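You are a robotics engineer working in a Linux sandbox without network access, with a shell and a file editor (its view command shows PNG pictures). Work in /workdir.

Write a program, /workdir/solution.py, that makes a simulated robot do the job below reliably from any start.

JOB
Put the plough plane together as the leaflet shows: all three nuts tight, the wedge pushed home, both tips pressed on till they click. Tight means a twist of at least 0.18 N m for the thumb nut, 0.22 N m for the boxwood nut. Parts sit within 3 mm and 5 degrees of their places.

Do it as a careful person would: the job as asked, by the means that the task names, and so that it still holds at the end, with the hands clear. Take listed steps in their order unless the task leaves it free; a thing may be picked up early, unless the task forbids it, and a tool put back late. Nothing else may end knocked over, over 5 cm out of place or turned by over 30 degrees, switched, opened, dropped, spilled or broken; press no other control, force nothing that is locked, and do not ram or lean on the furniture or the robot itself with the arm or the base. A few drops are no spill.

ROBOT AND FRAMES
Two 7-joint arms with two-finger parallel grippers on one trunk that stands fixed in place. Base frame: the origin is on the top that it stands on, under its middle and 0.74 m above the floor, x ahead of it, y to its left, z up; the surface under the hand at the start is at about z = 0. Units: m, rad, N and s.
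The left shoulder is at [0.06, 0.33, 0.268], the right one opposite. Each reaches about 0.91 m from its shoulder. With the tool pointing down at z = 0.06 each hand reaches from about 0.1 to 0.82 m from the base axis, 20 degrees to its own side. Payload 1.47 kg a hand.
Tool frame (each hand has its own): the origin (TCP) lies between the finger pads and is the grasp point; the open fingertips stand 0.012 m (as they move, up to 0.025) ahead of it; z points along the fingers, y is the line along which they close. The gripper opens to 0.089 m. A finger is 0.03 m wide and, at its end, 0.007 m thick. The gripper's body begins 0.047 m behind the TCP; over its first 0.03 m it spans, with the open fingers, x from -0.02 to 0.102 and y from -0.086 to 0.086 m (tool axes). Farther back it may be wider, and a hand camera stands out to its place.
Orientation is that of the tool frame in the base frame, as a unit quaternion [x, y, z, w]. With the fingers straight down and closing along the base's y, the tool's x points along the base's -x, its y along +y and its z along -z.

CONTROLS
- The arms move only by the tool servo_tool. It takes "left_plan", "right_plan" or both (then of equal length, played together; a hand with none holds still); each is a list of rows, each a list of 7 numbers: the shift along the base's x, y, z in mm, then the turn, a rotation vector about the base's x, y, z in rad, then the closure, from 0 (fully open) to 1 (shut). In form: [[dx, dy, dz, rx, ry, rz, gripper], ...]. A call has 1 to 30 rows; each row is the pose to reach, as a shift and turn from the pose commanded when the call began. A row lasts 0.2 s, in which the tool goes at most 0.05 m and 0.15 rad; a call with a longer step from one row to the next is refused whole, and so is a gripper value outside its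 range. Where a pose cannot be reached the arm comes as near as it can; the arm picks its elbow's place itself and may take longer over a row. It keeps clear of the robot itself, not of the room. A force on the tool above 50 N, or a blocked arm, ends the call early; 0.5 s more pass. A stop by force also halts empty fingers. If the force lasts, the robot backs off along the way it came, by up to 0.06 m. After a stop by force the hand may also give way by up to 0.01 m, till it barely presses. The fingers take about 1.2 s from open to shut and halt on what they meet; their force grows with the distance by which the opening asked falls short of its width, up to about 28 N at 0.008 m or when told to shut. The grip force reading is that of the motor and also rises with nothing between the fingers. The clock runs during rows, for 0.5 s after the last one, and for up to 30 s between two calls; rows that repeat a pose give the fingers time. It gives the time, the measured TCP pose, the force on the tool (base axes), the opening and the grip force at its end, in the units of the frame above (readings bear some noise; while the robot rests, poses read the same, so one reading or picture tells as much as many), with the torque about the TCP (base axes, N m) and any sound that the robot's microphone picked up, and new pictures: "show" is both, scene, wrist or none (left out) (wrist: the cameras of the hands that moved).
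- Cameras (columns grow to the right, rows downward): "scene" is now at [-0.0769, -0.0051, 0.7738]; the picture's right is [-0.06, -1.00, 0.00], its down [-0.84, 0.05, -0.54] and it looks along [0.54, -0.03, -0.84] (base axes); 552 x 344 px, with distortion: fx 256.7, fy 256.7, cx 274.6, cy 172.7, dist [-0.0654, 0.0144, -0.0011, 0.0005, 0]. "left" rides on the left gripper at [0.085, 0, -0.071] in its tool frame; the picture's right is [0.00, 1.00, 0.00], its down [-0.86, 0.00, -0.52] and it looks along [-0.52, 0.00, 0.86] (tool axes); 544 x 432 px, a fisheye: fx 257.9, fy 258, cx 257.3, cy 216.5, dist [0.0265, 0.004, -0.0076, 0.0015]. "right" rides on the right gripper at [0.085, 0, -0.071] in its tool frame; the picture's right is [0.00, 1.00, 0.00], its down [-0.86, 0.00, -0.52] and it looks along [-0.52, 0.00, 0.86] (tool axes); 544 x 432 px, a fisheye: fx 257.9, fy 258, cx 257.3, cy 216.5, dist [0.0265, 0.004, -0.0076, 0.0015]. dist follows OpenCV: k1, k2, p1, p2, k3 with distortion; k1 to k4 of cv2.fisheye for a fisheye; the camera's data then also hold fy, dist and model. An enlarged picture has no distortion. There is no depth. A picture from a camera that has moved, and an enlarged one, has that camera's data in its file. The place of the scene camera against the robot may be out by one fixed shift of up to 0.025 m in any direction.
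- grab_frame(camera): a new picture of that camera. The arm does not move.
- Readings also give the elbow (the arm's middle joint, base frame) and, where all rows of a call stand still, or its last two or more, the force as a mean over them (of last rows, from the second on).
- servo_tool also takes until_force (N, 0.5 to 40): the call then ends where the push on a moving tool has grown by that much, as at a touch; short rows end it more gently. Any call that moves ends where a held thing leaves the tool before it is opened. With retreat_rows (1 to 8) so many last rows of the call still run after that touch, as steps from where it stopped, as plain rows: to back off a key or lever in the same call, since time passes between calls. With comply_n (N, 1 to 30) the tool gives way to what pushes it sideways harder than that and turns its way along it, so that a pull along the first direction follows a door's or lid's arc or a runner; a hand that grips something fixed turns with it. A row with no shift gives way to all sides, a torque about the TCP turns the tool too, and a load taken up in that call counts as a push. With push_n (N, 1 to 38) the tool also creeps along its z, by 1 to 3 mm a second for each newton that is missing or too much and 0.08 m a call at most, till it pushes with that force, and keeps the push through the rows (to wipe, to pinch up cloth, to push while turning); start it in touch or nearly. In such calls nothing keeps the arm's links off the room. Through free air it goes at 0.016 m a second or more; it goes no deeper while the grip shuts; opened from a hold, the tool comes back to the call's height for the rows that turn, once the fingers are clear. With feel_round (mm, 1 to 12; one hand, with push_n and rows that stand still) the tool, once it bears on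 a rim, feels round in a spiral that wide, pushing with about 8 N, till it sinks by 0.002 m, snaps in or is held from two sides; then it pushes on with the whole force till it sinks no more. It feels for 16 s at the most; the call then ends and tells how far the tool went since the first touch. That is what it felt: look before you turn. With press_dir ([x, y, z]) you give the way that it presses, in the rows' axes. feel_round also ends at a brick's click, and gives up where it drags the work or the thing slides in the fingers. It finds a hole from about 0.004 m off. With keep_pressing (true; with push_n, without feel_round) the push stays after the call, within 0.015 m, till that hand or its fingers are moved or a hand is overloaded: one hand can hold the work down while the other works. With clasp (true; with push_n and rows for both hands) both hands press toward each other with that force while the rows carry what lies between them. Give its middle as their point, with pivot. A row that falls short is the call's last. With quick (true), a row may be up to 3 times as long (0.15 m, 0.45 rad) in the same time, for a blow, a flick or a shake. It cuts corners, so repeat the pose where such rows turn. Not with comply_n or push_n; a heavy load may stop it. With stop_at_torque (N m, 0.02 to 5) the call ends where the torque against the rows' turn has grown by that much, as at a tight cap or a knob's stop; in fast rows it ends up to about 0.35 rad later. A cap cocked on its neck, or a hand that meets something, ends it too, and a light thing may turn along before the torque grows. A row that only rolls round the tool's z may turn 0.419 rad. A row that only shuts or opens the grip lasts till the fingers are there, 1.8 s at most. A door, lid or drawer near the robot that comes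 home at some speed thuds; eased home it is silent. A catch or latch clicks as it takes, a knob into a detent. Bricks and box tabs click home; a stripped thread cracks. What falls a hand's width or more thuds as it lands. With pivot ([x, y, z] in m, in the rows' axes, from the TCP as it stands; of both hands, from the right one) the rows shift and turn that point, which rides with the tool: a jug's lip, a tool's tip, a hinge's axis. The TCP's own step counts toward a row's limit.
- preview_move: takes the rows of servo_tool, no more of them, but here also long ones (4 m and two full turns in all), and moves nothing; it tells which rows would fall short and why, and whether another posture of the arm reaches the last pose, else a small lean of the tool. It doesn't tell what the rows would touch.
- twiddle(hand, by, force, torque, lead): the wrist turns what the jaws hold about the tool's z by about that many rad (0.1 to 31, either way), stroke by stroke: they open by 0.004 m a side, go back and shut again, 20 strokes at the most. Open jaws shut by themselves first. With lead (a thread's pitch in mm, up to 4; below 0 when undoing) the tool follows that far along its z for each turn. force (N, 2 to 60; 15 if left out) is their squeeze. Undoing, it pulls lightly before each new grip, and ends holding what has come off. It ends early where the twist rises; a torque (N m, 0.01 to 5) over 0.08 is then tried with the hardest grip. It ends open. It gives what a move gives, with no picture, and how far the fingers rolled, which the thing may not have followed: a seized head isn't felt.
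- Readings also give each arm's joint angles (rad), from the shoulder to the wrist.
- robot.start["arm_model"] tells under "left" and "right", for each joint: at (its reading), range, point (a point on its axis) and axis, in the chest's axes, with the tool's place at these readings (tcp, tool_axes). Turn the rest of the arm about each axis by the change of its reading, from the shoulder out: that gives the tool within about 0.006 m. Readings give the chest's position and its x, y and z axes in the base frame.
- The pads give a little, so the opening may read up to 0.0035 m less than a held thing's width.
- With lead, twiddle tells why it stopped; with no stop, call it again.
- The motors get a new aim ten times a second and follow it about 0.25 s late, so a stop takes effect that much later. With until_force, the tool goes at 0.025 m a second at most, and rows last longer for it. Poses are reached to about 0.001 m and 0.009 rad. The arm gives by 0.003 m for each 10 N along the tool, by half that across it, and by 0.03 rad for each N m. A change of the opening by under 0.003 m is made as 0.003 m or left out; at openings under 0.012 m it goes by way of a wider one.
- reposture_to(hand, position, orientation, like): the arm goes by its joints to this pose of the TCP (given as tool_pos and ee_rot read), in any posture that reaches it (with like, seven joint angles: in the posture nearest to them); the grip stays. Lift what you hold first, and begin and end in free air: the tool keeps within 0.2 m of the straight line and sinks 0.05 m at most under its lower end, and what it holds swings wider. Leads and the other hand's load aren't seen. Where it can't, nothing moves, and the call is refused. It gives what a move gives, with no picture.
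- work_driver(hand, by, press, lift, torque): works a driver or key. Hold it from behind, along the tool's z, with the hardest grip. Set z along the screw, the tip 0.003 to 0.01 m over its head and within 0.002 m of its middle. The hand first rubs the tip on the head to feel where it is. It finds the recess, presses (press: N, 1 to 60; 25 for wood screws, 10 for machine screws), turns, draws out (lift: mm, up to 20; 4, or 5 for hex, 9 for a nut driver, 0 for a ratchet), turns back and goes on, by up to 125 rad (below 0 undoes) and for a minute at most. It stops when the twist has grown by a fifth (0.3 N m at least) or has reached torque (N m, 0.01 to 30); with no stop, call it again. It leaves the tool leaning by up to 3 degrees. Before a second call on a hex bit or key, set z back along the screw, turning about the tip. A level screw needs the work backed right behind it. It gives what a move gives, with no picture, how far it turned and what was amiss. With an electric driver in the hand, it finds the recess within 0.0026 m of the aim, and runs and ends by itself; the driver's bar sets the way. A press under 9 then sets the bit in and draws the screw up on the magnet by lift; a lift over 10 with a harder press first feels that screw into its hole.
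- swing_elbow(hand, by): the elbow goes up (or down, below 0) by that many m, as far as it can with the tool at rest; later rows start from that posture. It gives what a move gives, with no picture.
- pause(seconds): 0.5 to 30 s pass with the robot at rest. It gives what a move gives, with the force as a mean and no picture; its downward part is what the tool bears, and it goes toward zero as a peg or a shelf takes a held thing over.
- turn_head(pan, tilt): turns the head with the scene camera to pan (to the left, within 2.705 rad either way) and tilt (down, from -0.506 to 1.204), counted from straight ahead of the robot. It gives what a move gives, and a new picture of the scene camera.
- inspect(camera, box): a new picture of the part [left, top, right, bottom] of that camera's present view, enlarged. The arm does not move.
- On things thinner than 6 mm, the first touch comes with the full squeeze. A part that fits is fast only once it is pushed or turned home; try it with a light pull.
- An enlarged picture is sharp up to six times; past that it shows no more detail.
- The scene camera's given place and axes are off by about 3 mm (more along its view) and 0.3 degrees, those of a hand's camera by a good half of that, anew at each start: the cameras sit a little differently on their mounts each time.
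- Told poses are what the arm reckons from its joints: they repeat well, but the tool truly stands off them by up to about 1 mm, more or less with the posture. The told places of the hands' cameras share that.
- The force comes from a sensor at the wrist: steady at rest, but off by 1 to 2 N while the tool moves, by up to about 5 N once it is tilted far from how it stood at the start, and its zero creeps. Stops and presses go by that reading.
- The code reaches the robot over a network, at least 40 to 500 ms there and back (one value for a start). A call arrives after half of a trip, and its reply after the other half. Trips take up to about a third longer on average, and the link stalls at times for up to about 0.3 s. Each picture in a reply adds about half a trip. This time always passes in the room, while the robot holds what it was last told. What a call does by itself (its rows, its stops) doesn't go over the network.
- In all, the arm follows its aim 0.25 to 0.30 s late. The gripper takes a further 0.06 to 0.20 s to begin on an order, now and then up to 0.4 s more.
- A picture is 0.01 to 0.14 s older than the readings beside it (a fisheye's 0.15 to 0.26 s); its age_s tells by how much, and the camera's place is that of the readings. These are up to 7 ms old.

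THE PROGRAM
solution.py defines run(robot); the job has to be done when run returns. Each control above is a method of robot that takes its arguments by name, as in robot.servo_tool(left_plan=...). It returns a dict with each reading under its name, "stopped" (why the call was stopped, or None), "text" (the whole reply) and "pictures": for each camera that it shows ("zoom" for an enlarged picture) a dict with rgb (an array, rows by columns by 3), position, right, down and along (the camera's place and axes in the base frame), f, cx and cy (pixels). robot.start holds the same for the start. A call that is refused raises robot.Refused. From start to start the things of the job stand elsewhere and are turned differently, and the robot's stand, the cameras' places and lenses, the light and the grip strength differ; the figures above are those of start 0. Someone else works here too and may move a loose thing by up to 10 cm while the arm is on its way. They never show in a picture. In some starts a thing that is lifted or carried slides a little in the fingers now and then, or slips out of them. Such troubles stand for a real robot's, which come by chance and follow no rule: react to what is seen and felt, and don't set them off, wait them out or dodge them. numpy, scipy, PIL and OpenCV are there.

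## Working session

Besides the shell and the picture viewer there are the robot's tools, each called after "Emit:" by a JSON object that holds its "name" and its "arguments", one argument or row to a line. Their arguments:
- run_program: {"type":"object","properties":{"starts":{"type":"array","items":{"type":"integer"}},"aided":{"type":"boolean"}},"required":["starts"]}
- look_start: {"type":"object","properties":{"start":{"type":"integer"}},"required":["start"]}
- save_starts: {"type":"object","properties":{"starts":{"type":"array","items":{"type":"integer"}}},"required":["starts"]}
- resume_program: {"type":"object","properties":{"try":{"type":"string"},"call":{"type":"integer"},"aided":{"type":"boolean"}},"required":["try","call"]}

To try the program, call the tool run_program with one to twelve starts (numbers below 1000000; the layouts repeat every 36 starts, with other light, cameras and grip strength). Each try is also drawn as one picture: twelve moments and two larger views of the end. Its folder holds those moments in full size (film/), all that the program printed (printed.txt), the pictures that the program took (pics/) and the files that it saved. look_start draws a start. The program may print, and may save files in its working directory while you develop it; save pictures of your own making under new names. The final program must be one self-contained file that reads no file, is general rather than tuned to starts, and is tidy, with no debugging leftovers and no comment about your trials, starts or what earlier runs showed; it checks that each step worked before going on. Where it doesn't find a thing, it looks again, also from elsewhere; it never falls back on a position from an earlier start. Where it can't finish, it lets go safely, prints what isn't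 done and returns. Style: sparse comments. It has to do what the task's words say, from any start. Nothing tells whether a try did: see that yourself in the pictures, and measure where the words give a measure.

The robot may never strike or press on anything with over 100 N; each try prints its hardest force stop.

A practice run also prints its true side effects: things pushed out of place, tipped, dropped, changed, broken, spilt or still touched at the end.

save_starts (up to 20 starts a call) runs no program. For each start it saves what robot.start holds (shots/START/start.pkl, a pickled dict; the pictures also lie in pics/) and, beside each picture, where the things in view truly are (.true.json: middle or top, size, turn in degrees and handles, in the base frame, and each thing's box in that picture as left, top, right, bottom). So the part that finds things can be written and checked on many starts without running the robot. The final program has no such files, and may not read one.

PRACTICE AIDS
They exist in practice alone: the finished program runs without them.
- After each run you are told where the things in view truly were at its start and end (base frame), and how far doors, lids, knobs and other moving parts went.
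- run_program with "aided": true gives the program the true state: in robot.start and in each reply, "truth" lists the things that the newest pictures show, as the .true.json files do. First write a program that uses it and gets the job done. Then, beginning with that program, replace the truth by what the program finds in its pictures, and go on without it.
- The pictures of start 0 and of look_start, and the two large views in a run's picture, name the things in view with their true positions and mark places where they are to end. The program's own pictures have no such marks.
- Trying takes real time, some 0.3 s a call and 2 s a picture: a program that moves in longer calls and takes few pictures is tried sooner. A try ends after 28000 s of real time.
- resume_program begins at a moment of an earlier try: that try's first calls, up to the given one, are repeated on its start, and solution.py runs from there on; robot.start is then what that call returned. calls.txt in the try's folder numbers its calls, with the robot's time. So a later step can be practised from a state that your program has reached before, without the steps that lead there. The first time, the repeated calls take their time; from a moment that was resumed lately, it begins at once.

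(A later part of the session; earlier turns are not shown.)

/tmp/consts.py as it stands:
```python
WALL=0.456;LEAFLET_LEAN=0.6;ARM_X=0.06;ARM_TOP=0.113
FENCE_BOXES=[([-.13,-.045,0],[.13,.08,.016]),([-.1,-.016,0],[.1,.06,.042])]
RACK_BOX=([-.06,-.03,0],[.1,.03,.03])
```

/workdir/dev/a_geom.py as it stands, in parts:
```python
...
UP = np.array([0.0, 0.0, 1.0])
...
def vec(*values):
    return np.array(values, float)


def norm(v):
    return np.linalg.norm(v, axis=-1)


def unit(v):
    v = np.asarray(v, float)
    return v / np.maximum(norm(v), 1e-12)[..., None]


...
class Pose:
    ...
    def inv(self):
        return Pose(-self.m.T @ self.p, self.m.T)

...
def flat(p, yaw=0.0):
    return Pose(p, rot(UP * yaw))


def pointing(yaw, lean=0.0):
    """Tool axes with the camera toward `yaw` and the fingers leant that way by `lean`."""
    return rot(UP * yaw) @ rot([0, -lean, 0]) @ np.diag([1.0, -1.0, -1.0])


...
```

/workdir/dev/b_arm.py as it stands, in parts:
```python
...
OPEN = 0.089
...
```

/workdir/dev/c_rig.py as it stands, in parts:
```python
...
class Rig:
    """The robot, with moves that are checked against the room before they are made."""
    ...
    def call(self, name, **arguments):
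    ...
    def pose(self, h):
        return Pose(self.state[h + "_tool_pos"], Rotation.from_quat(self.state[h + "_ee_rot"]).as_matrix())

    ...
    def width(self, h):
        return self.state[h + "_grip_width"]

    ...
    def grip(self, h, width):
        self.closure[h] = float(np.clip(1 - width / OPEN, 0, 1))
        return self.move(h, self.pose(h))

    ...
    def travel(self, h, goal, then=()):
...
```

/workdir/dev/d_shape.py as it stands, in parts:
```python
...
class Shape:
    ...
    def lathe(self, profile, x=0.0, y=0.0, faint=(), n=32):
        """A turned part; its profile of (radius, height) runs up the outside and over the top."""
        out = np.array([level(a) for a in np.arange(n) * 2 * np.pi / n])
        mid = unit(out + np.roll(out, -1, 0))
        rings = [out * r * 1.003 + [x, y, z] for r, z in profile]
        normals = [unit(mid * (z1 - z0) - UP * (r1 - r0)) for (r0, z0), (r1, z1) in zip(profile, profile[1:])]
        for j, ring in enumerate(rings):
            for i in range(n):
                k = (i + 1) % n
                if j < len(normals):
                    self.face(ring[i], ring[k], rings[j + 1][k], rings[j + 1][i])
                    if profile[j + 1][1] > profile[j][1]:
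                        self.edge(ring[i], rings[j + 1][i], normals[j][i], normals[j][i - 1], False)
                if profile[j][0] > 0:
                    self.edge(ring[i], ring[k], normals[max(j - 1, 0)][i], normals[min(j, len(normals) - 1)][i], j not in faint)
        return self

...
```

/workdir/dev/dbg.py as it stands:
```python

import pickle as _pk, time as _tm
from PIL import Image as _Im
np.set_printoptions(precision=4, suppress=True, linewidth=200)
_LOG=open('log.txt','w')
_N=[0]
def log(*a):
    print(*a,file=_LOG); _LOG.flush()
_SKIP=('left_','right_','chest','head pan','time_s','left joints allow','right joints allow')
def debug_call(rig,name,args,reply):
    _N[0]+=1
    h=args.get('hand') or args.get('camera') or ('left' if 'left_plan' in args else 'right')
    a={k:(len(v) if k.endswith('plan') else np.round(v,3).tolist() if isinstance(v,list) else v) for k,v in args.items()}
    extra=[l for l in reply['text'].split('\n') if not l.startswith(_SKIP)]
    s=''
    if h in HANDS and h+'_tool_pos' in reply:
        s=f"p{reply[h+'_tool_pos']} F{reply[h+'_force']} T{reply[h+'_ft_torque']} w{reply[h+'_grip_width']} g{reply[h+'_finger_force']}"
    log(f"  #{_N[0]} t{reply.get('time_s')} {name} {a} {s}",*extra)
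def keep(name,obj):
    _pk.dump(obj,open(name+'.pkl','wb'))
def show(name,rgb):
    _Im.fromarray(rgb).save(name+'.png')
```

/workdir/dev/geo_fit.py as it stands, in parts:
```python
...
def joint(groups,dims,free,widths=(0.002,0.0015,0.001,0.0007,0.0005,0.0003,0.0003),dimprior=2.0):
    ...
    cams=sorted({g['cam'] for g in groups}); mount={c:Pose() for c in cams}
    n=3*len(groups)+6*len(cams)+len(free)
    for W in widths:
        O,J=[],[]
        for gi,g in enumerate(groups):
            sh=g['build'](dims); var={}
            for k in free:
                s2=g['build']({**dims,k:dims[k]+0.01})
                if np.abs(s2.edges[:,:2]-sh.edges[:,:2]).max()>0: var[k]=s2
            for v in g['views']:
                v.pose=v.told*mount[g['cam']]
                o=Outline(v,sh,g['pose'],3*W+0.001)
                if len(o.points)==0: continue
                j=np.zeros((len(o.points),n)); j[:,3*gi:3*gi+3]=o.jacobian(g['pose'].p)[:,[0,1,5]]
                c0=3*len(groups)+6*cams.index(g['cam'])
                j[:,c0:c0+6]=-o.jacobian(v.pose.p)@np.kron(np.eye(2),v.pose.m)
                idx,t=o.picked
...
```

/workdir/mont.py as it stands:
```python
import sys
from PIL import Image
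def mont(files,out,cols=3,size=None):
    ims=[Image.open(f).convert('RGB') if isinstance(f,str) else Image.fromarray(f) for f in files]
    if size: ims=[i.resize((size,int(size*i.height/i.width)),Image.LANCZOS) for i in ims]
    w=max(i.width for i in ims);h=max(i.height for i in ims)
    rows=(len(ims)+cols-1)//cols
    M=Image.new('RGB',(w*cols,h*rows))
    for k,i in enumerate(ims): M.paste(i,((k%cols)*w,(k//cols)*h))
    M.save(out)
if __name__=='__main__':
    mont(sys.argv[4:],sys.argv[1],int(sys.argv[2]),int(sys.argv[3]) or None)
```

View /tmp/m1.png

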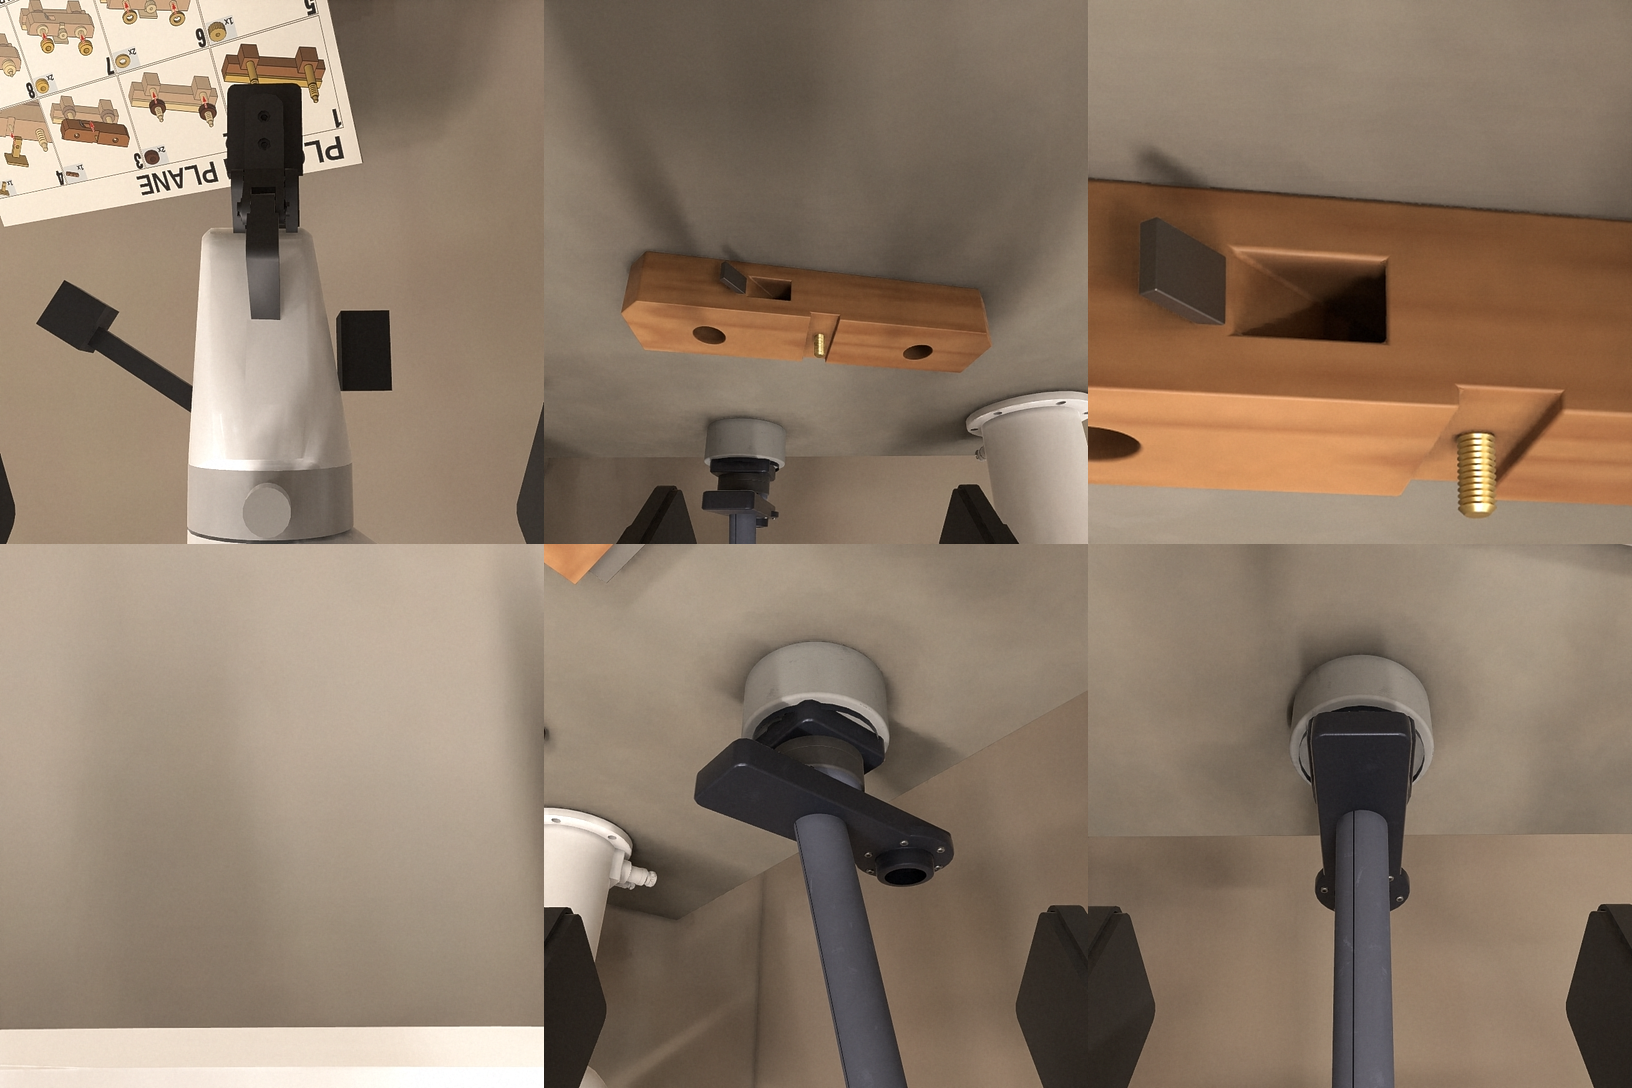

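View /tmp/m2.png

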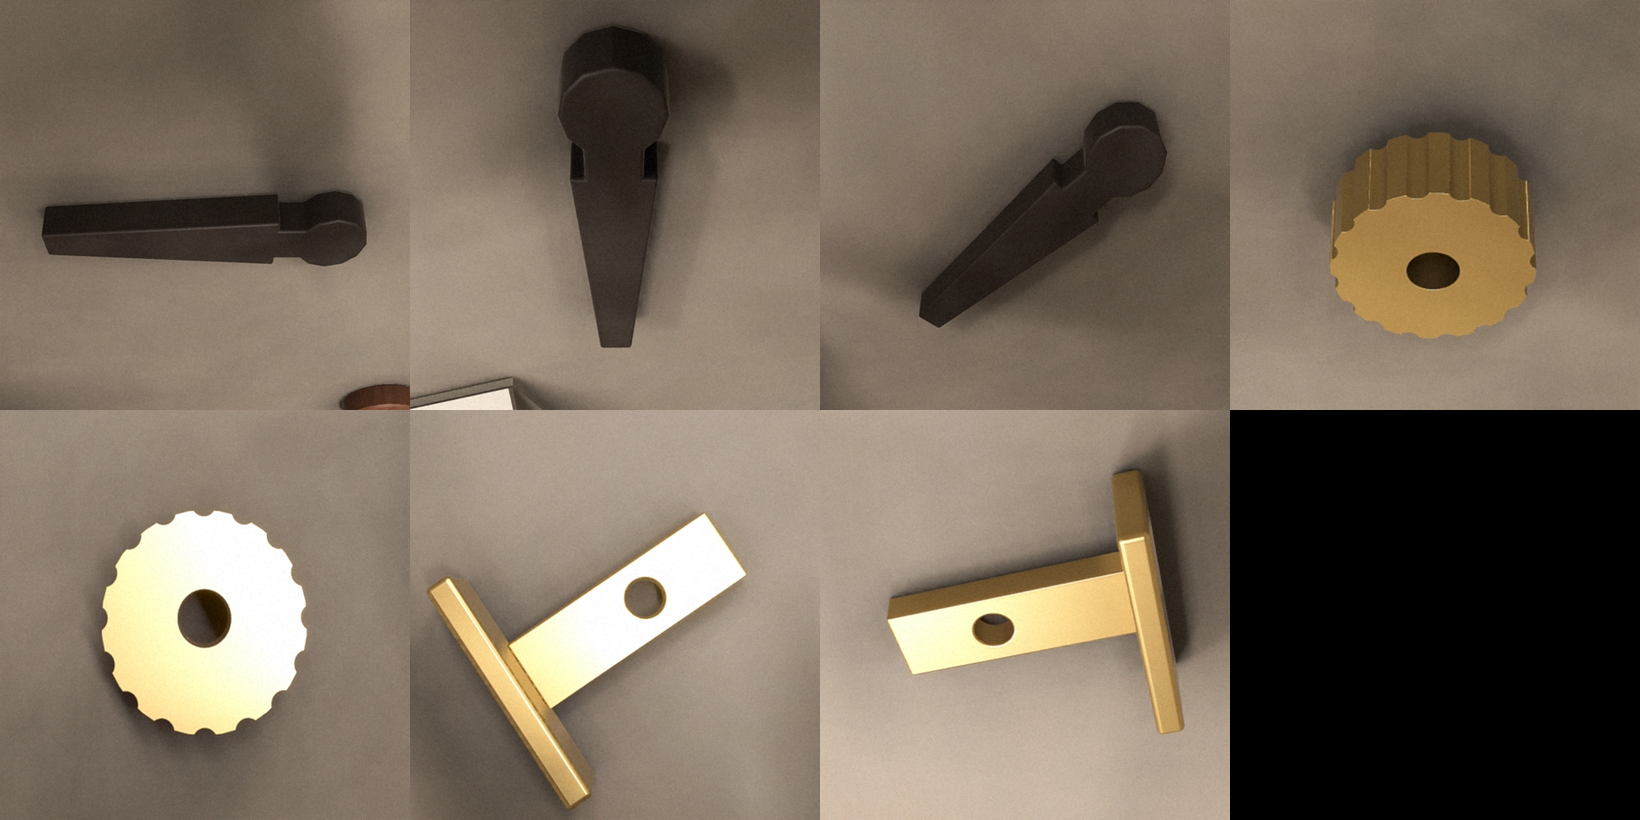

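```bash
cd /workdir; rm /tmp/m?.png; sed -i 's/if profile\[j + 1\]\[1\] > profile\[j\]\[1\]:/if profile[j + 1][1] > profile[j][1] + 0.05:/' dev/d_shape.py; sed -i 's/if np.abs(s2.edges/if s2.edges.shape==sh.edges.shape and np.abs(s2.edges/' dev/geo_fit.py; time python3 dev/geo_fit.py | tail -n +11 | cut -c1-3000 | grep -v '^ '
```

```text
A mount mm [ 0.83  1.51 -0.68] deg [-0.05  0.14 -0.08]
B mount mm [ 2.25  1.88 -2.12] deg [ 0.21 -0.18  0.42]
C mount mm [ 1.16 -1.12  1.46] deg [ 0.07 -0.45  0.4 ]
sL=100.19(0.10), sW=22.02(0.02), sH=29.63(0.03), sc=10.92(0.15), sg=7.52(0.02), sF=26.76(0.04), k0=-98.39(0.30), k1=-18.23(0.05), k2=2.04(0.05), k3=98.29(0.27), ky=36.04(0.03), kz0=16.19(0.05), kz1=16.15(0.04), hx=60.20(0.05), hy=1.91(0.04), hr=8.41(0.03), tr=2.83(0.02), tz=39.48(0.06), ty=-1.83(0.05), m0=17.76(0.06), m1=40.13(0.06), mz0=9.18(0.04), mz1=21.25(0.04), n0=-13.72(0.10), n1=-2.99(0.08), i0=40.11(0.06), i1=44.39(0.19), i2=49.48(0.07), iy2=-31.82(0.08), i3=51.63(0.07), iy3=-29.79(0.10), iz0=10.05(0.06), iz1=19.81(0.05), jL=122.30(0.10), jy0=-35.90(0.07), jy1=76.24(0.10), jH=19.76(0.11), fL=99.36(0.09), fy0=14.16(0.07), fy1=58.24(0.09), fH=27.72(0.10), py0=40.52(0.07), pH=32.44(0.10), ax=60.24(0.05), bL=15.79(0.05), by0=-15.81(0.10), by1=15.94(0.09), bH=36.33(0.11), ar=7.95(0.03), az0=78.52(0.09), az1=100.84(0.08), ar2=8.07(0.05), ar3=6.00(0.06), az2=104.81(0.09), er=4.44(0.05), ez=112.53(0.12), er2=4.54(0.06), rx0=-30.13(0.09), rx1=140.37(0.22), rW=29.96(0.05), rH=7.83(0.16), bx0=105.22(0.17), bx1=115.22(0.26), bW=26.15(0.17), rbH=16.89(0.25), wr=8.53(0.07), wR=18.01(0.05), wz0=20.85(0.22), wz1=21.02(0.17), pr=7.37(0.07), pz0=23.08(0.20), pr2=7.28(0.08), pz=23.03(0.20), cr=8.33(0.04), cR=19.08(0.03), cz=10.91(0.06), cR2=18.16(0.04), nr=8.26(0.03), nR0=14.55(0.70),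 nR=19.19(0.05), nz0=0.87(0.08), nz1=6.03(0.08), nRg=17.43(0.70), nzg=6.21(0.70), nz2=6.04(0.08), nz3=14.51(0.07), nR2=18.95(0.03), pR=7.78(0.05), pz1=11.12(0.16), pR2=6.09(0.05), pH2=14.50(0.09), ur=3.35(0.04), uR0=7.00(0.70), uz=4.97(0.29), uR=13.00(0.05), uH=15.02(0.24), dW=6.81(0.03), dy0=-17.70(0.08), dy1=25.92(0.07), dy2=30.59(0.08), dT=5.71(0.08), dL=21.58(0.06), dH=17.78(0.14), dr=3.75(0.04), e0=4.42(0.05), e1=9.11(0.04), e2=6.41(0.06), ex=20.78(0.16), ec=36.98(0.17), eR=10.41(0.03), eH=10.37(0.05)
view shifts [-0.09 -0.02 -0.09  0.01  0.28  0.03 -0.06  0.06 -0.05 -0.06 -0.07  0.02 -0.04  0.02  0.05  0.24 -0.27 -0.06  0.12 -0.04  0.04  0.12  0.15  0.2  -0.24  0.08 -0.52  0.01 -0.2  -0.1  -0.18  0.02  0.09
stock [ 295.84 -115.52   -0.  ] 87.92417899500519
fence [498.58  36.2   -0.  ] 0.05160101221948021
rack [694.33 -34.02   0.  ] 0.05363657216962163
collar [498.51 -48.29   0.  ] 0.09491018037978917
nut [391.08 -96.58  -0.  ] 1.9566095593824009
tip [ 513.39 -100.2    -0.  ] 1.9552148410128627
stock [250.28 -95.2    0.  ] 80.91572219571158
wedge [317.43 200.05   0.  ] -114.60086776084846
thumb [626.71 165.54  -0.  ] 0.3821664925743648
stop [787.57  73.12  -0.  ] 13.598868627500268
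real	1m32.392s
user	1m48.465s
sys	0m0.810s
```

View /tmp/m1.png

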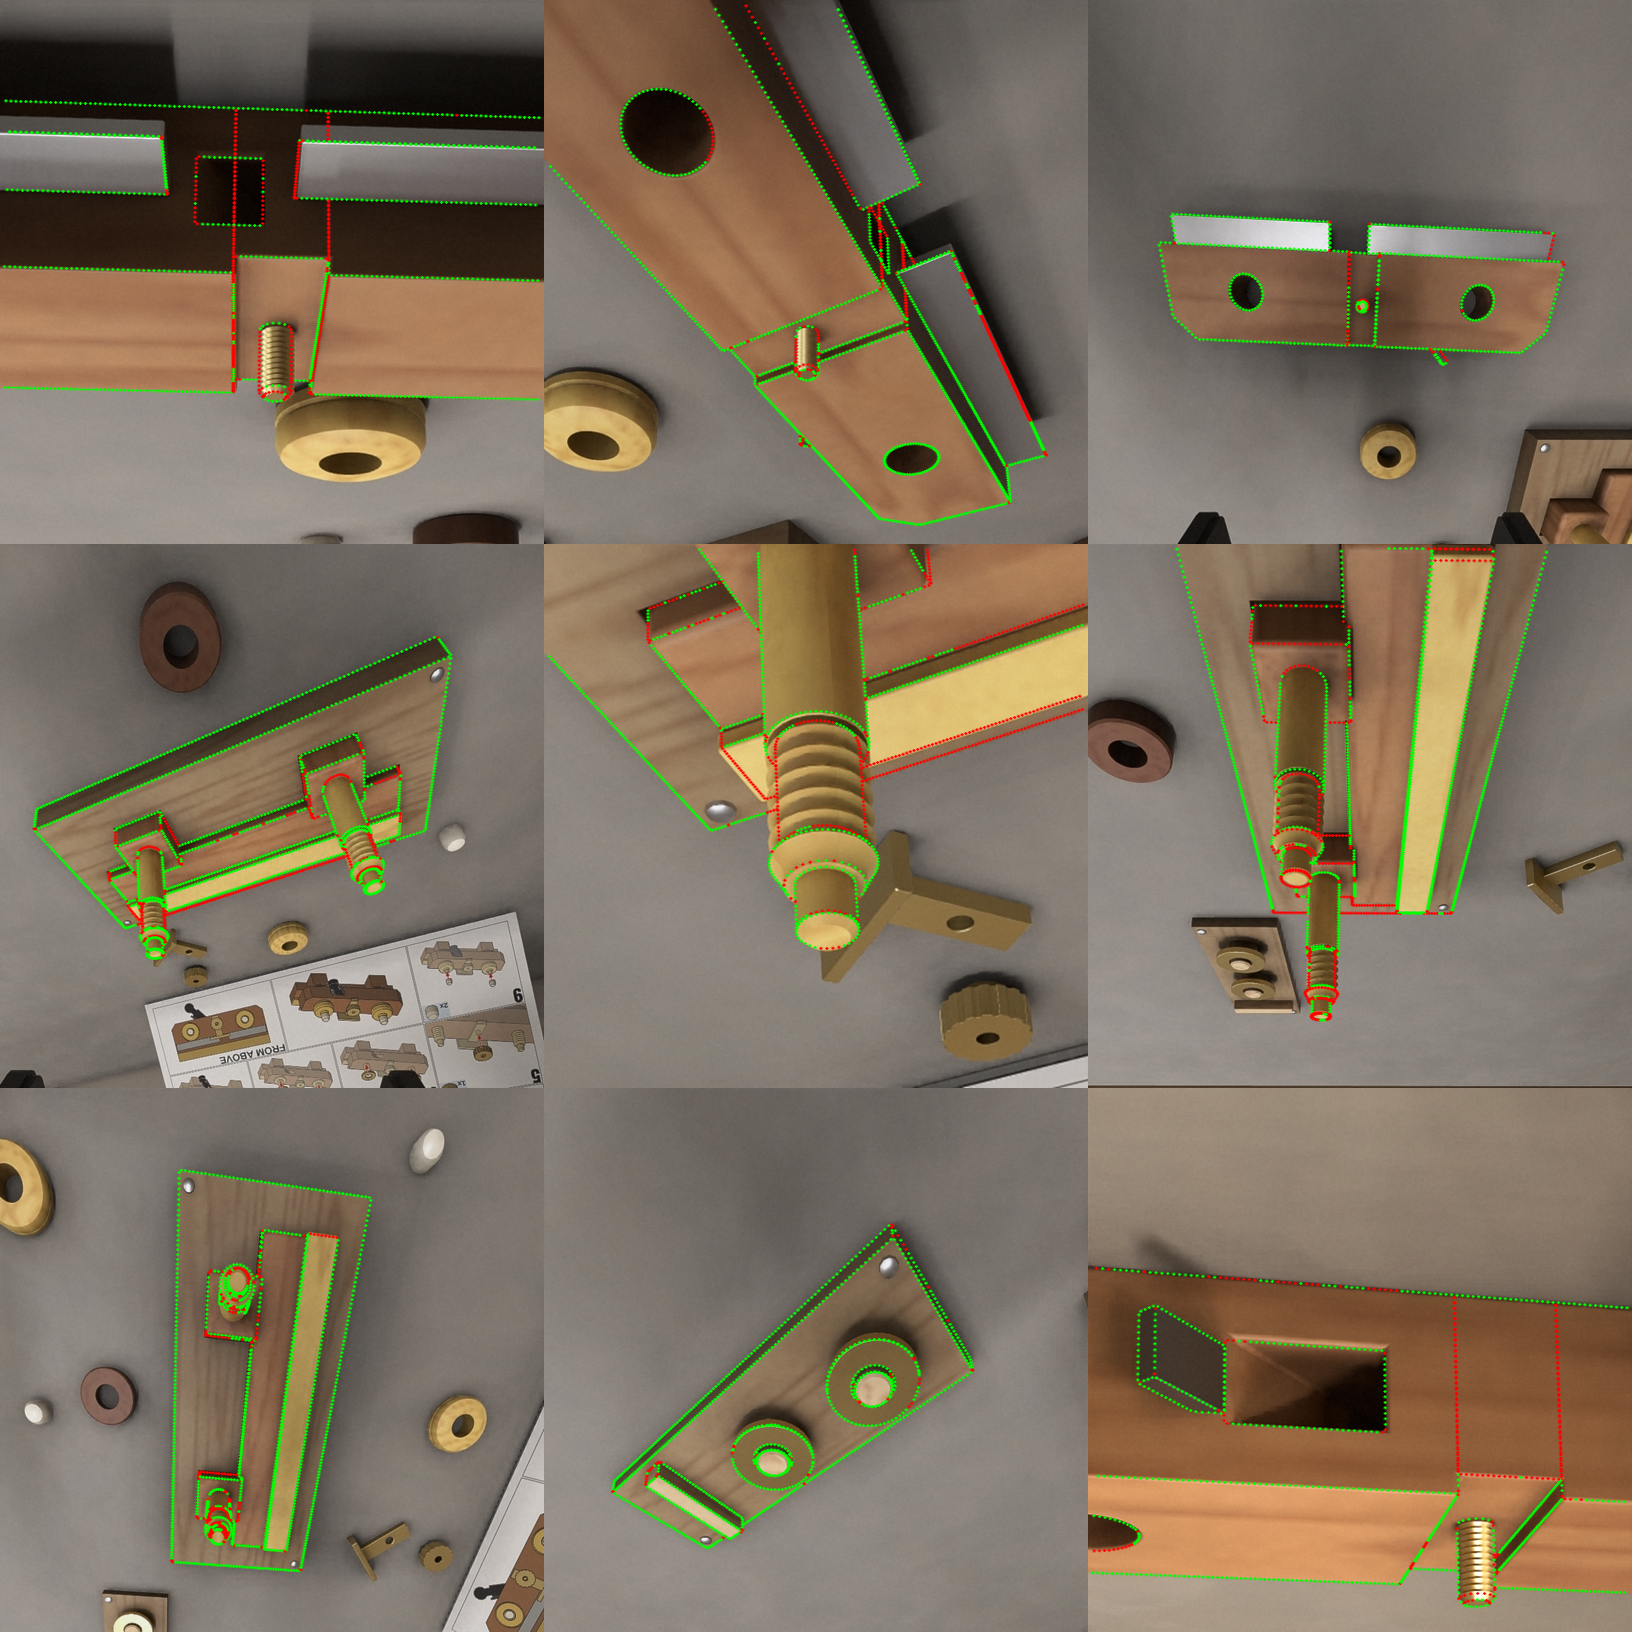

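View /tmp/m2.png

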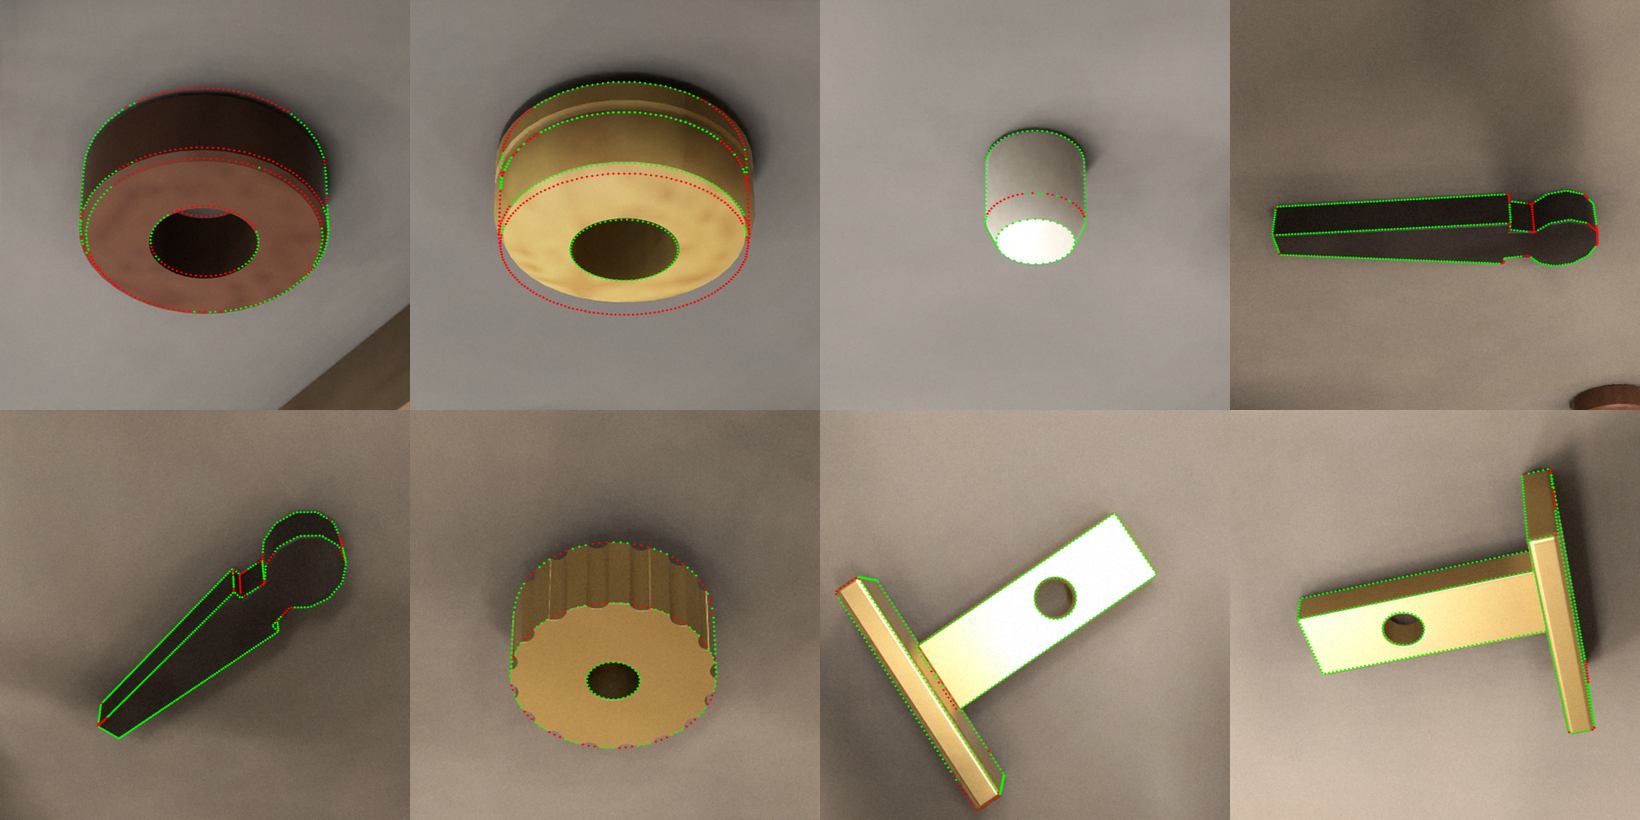

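```bash
cd /workdir; cat dev/a_geom.py dev/b_arm.py /tmp/consts.py dev/c_rig.py dev/dbg.py > solution.py; cat >> solution.py <<'E'
CAMP=vec(0.085,0,-0.0703)
def run(robot):
    g=Rig(robot); g.room.fence=flat([0.5,-0.035,0],np.pi); g.room.leaflet=flat([0.493,-0.26,0],np.pi)
    def zoom(h,P,size,name):
        x=g.pose(h); d=x.inv()(P)-CAMP; v=vec(d[1],-.8559*d[0]-.5172*d[2],-.5172*d[0]+.8559*d[2])
        th=np.arctan2(norm(v[:2]),v[2]); uv=258*th*(1+.0265*th*th)*unit(v[:2])+[257.3,216.5]; hh=size/2/norm(d)*258
        z=g.call('inspect',camera=h,box=[max(0,int(uv[0]-hh)),max(0,int(uv[1]-hh)),min(544,int(uv[0]+hh)),min(432,int(uv[1]+hh))])['pictures']['zoom']
        z['tool']=(x.p,x.m,g.width(h))
        show(name,z['rgb']); keep(name,z)
    def shot(h,P,az,size,name,up=0.06,back=0.0):
        M=pointing(np.radians(az))
        try: g.travel(h,Pose(np.array(P)+UP*up+back*M[:,0],M))
        except Failed as e: print(name,e); return
        zoom(h,P,size,name)
    h='left'
    g.travel('right',Pose([0.35,-0.22,0.35],pointing(0.5)))
    g.travel(h,Pose([0.4,0.27,0.08],pointing(0)))
    for s,n in((1,'a'),(-1,'b')): zoom(h,g.pose(h)([0,s*0.048,0.0]),0.06,'fi_'+n)
    zoom(h,g.pose(h)([0,0,0.0]),0.13,'fi_c')
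    g.grip(h,0.03); zoom(h,g.pose(h)([0,0,0.01]),0.07,'fi_d')
    g.grip(h,0.0); zoom(h,g.pose(h)([0,0,0.01]),0.07,'fi_e')
    g.grip(h,OPEN)
    for n,P,size in(('tip',[0.301,0.104,0.009],0.05),('thumb',[0.399,0.107,0.008],0.05),('wedge',[0.479,0.103,0.005],0.11),('wash',[0.305,0.035,0.019],0.055),('nut',[0.24,-0.022,0.008],0.06)):
        for az in(-160,-70,60): shot(h,P,az,size,f'{n}_{az}',0.07,0.01)
    for az in(-160,-90,0,90): shot(h,[0.44,-0.035,0.09],az,0.07,f'arm_{az}',0.07,0.03)
    for az in(90,0,-90): shot(h,[0.5,-0.05,0.04],az,0.24,f'fence_{az}',0.15,0.0)
E
```

```text
(no output)
```

Emit:
{"name": "run_program", "arguments": {
  "starts": [28]
}}

```text
start 28: the program crashed; ended at 0 s after 0 calls; force stops 0; side effects: none; picture: runs/010_start28/film.png
truly, at the start (base frame, m): plough stock middle [0.689, 0.094, 0.02], turned 80.0 degrees; wedge middle [0.479, 0.103, 0.006], turned -104.0 degrees; depth stop middle [0.329, -0.2, 0.009], turned -145.0 degrees; spacer collar middle [0.725, -0.13, 0.006], turned -55.0 degrees; brass washer middle [0.305, 0.035, 0.019], turned -180.0 degrees; spacer collar middle [0.805, -0.215, 0.006], turned 145.0 degrees; brass washer middle [0.25, 0.035, 0.019], turned -180.0 degrees; thumb nut middle [0.399, 0.107, 0.008], turned 10.0 degrees; boxwood nut middle [0.15, -0.088, 0.008], turned -86.0 degrees; arm tip middle [0.439, -0.137, 0.009], turned 116.0 degrees; boxwood nut middle [0.24, -0.022, 0.008], turned 75.0 degrees; arm tip middle [0.301, 0.104, 0.009], turned 177.0 degrees; leaflet middle [0.493, -0.357, 0.133], turned 178.0 degrees; plough fence middle [0.5, -0.056, 0.061], turned -180.0 degrees
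truly, at the end (base frame, m): plough stock middle [0.689, 0.094, 0.02], turned 80.0 degrees; wedge middle [0.479, 0.103, 0.006], turned -104.0 degrees; depth stop middle [0.329, -0.2, 0.009], turned -145.0 degrees; spacer collar middle [0.725, -0.13, 0.006], turned -55.0 degrees; brass washer middle [0.305, 0.035, 0.019], turned -180.0 degrees; spacer collar middle [0.805, -0.215, 0.006], turned 145.0 degrees; brass washer middle [0.25, 0.035, 0.019], turned -180.0 degrees; thumb nut middle [0.399, 0.107, 0.008], turned 10.0 degrees; boxwood nut middle [0.15, -0.088, 0.008], turned -86.0 degrees; arm tip middle [0.439, -0.137, 0.009], turned 116.0 degrees; boxwood nut middle [0.24, -0.022, 0.008], turned 75.0 degrees; arm tip middle [0.301, 0.104, 0.009], turned 177.0 degrees; leaflet middle [0.493, -0.357, 0.133], turned 178.0 degrees; plough fence middle [0.5, -0.056, 0.061], turned -180.0 degrees
Traceback (most recent call last):
  File "solution.py", line 483, in run
    g.travel('right',Pose([0.35,-0.22,0.35],pointing(0.5)))
    ~~~~~~~~^^^^^^^^^^^^^^^^^^^^^^^^^^^^^^^^^^^^^^^^^^^^^^^
  File "solution.py", line 415, in travel
    raise Failed(f"the {h} arm has no clear way")
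<run_path>.Failed: the right arm has no clear way
```

```bash
cd /workdir; D=$(ls -d runs/* | tail -1); echo $D; python3 mont.py /tmp/m1.png 4 400 $D/fi_[acde].png $D/arm_90.png $D/wash_60.png $D/thumb_60.png $D/tip_60.png
```

```text
runs/010_start28Traceback (most recent call last):
  File "/workdir/mont.py", line 12, in <module>
    mont(sys.argv[4:],sys.argv[1],int(sys.argv[2]),int(sys.argv[3]) or None)
    ~~~~^^^^^^^^^^^^^^^^^^^^^^^^^^^^^^^^^^^^^^^^^^^^^^^^^^^^^^^^^^^^^^^^^^^^
  File "/workdir/mont.py", line 4, in mont
    ims=[Image.open(f).convert('RGB') if isinstance(f,str) else Image.fromarray(f) for f in files]
         ~~~~~~~~~~^^^
    fp = builtins.open(filename, "rb")
FileNotFoundError: [Errno 2] No such file or directory: 'runs/010_start28/fi_[acde].png'
```

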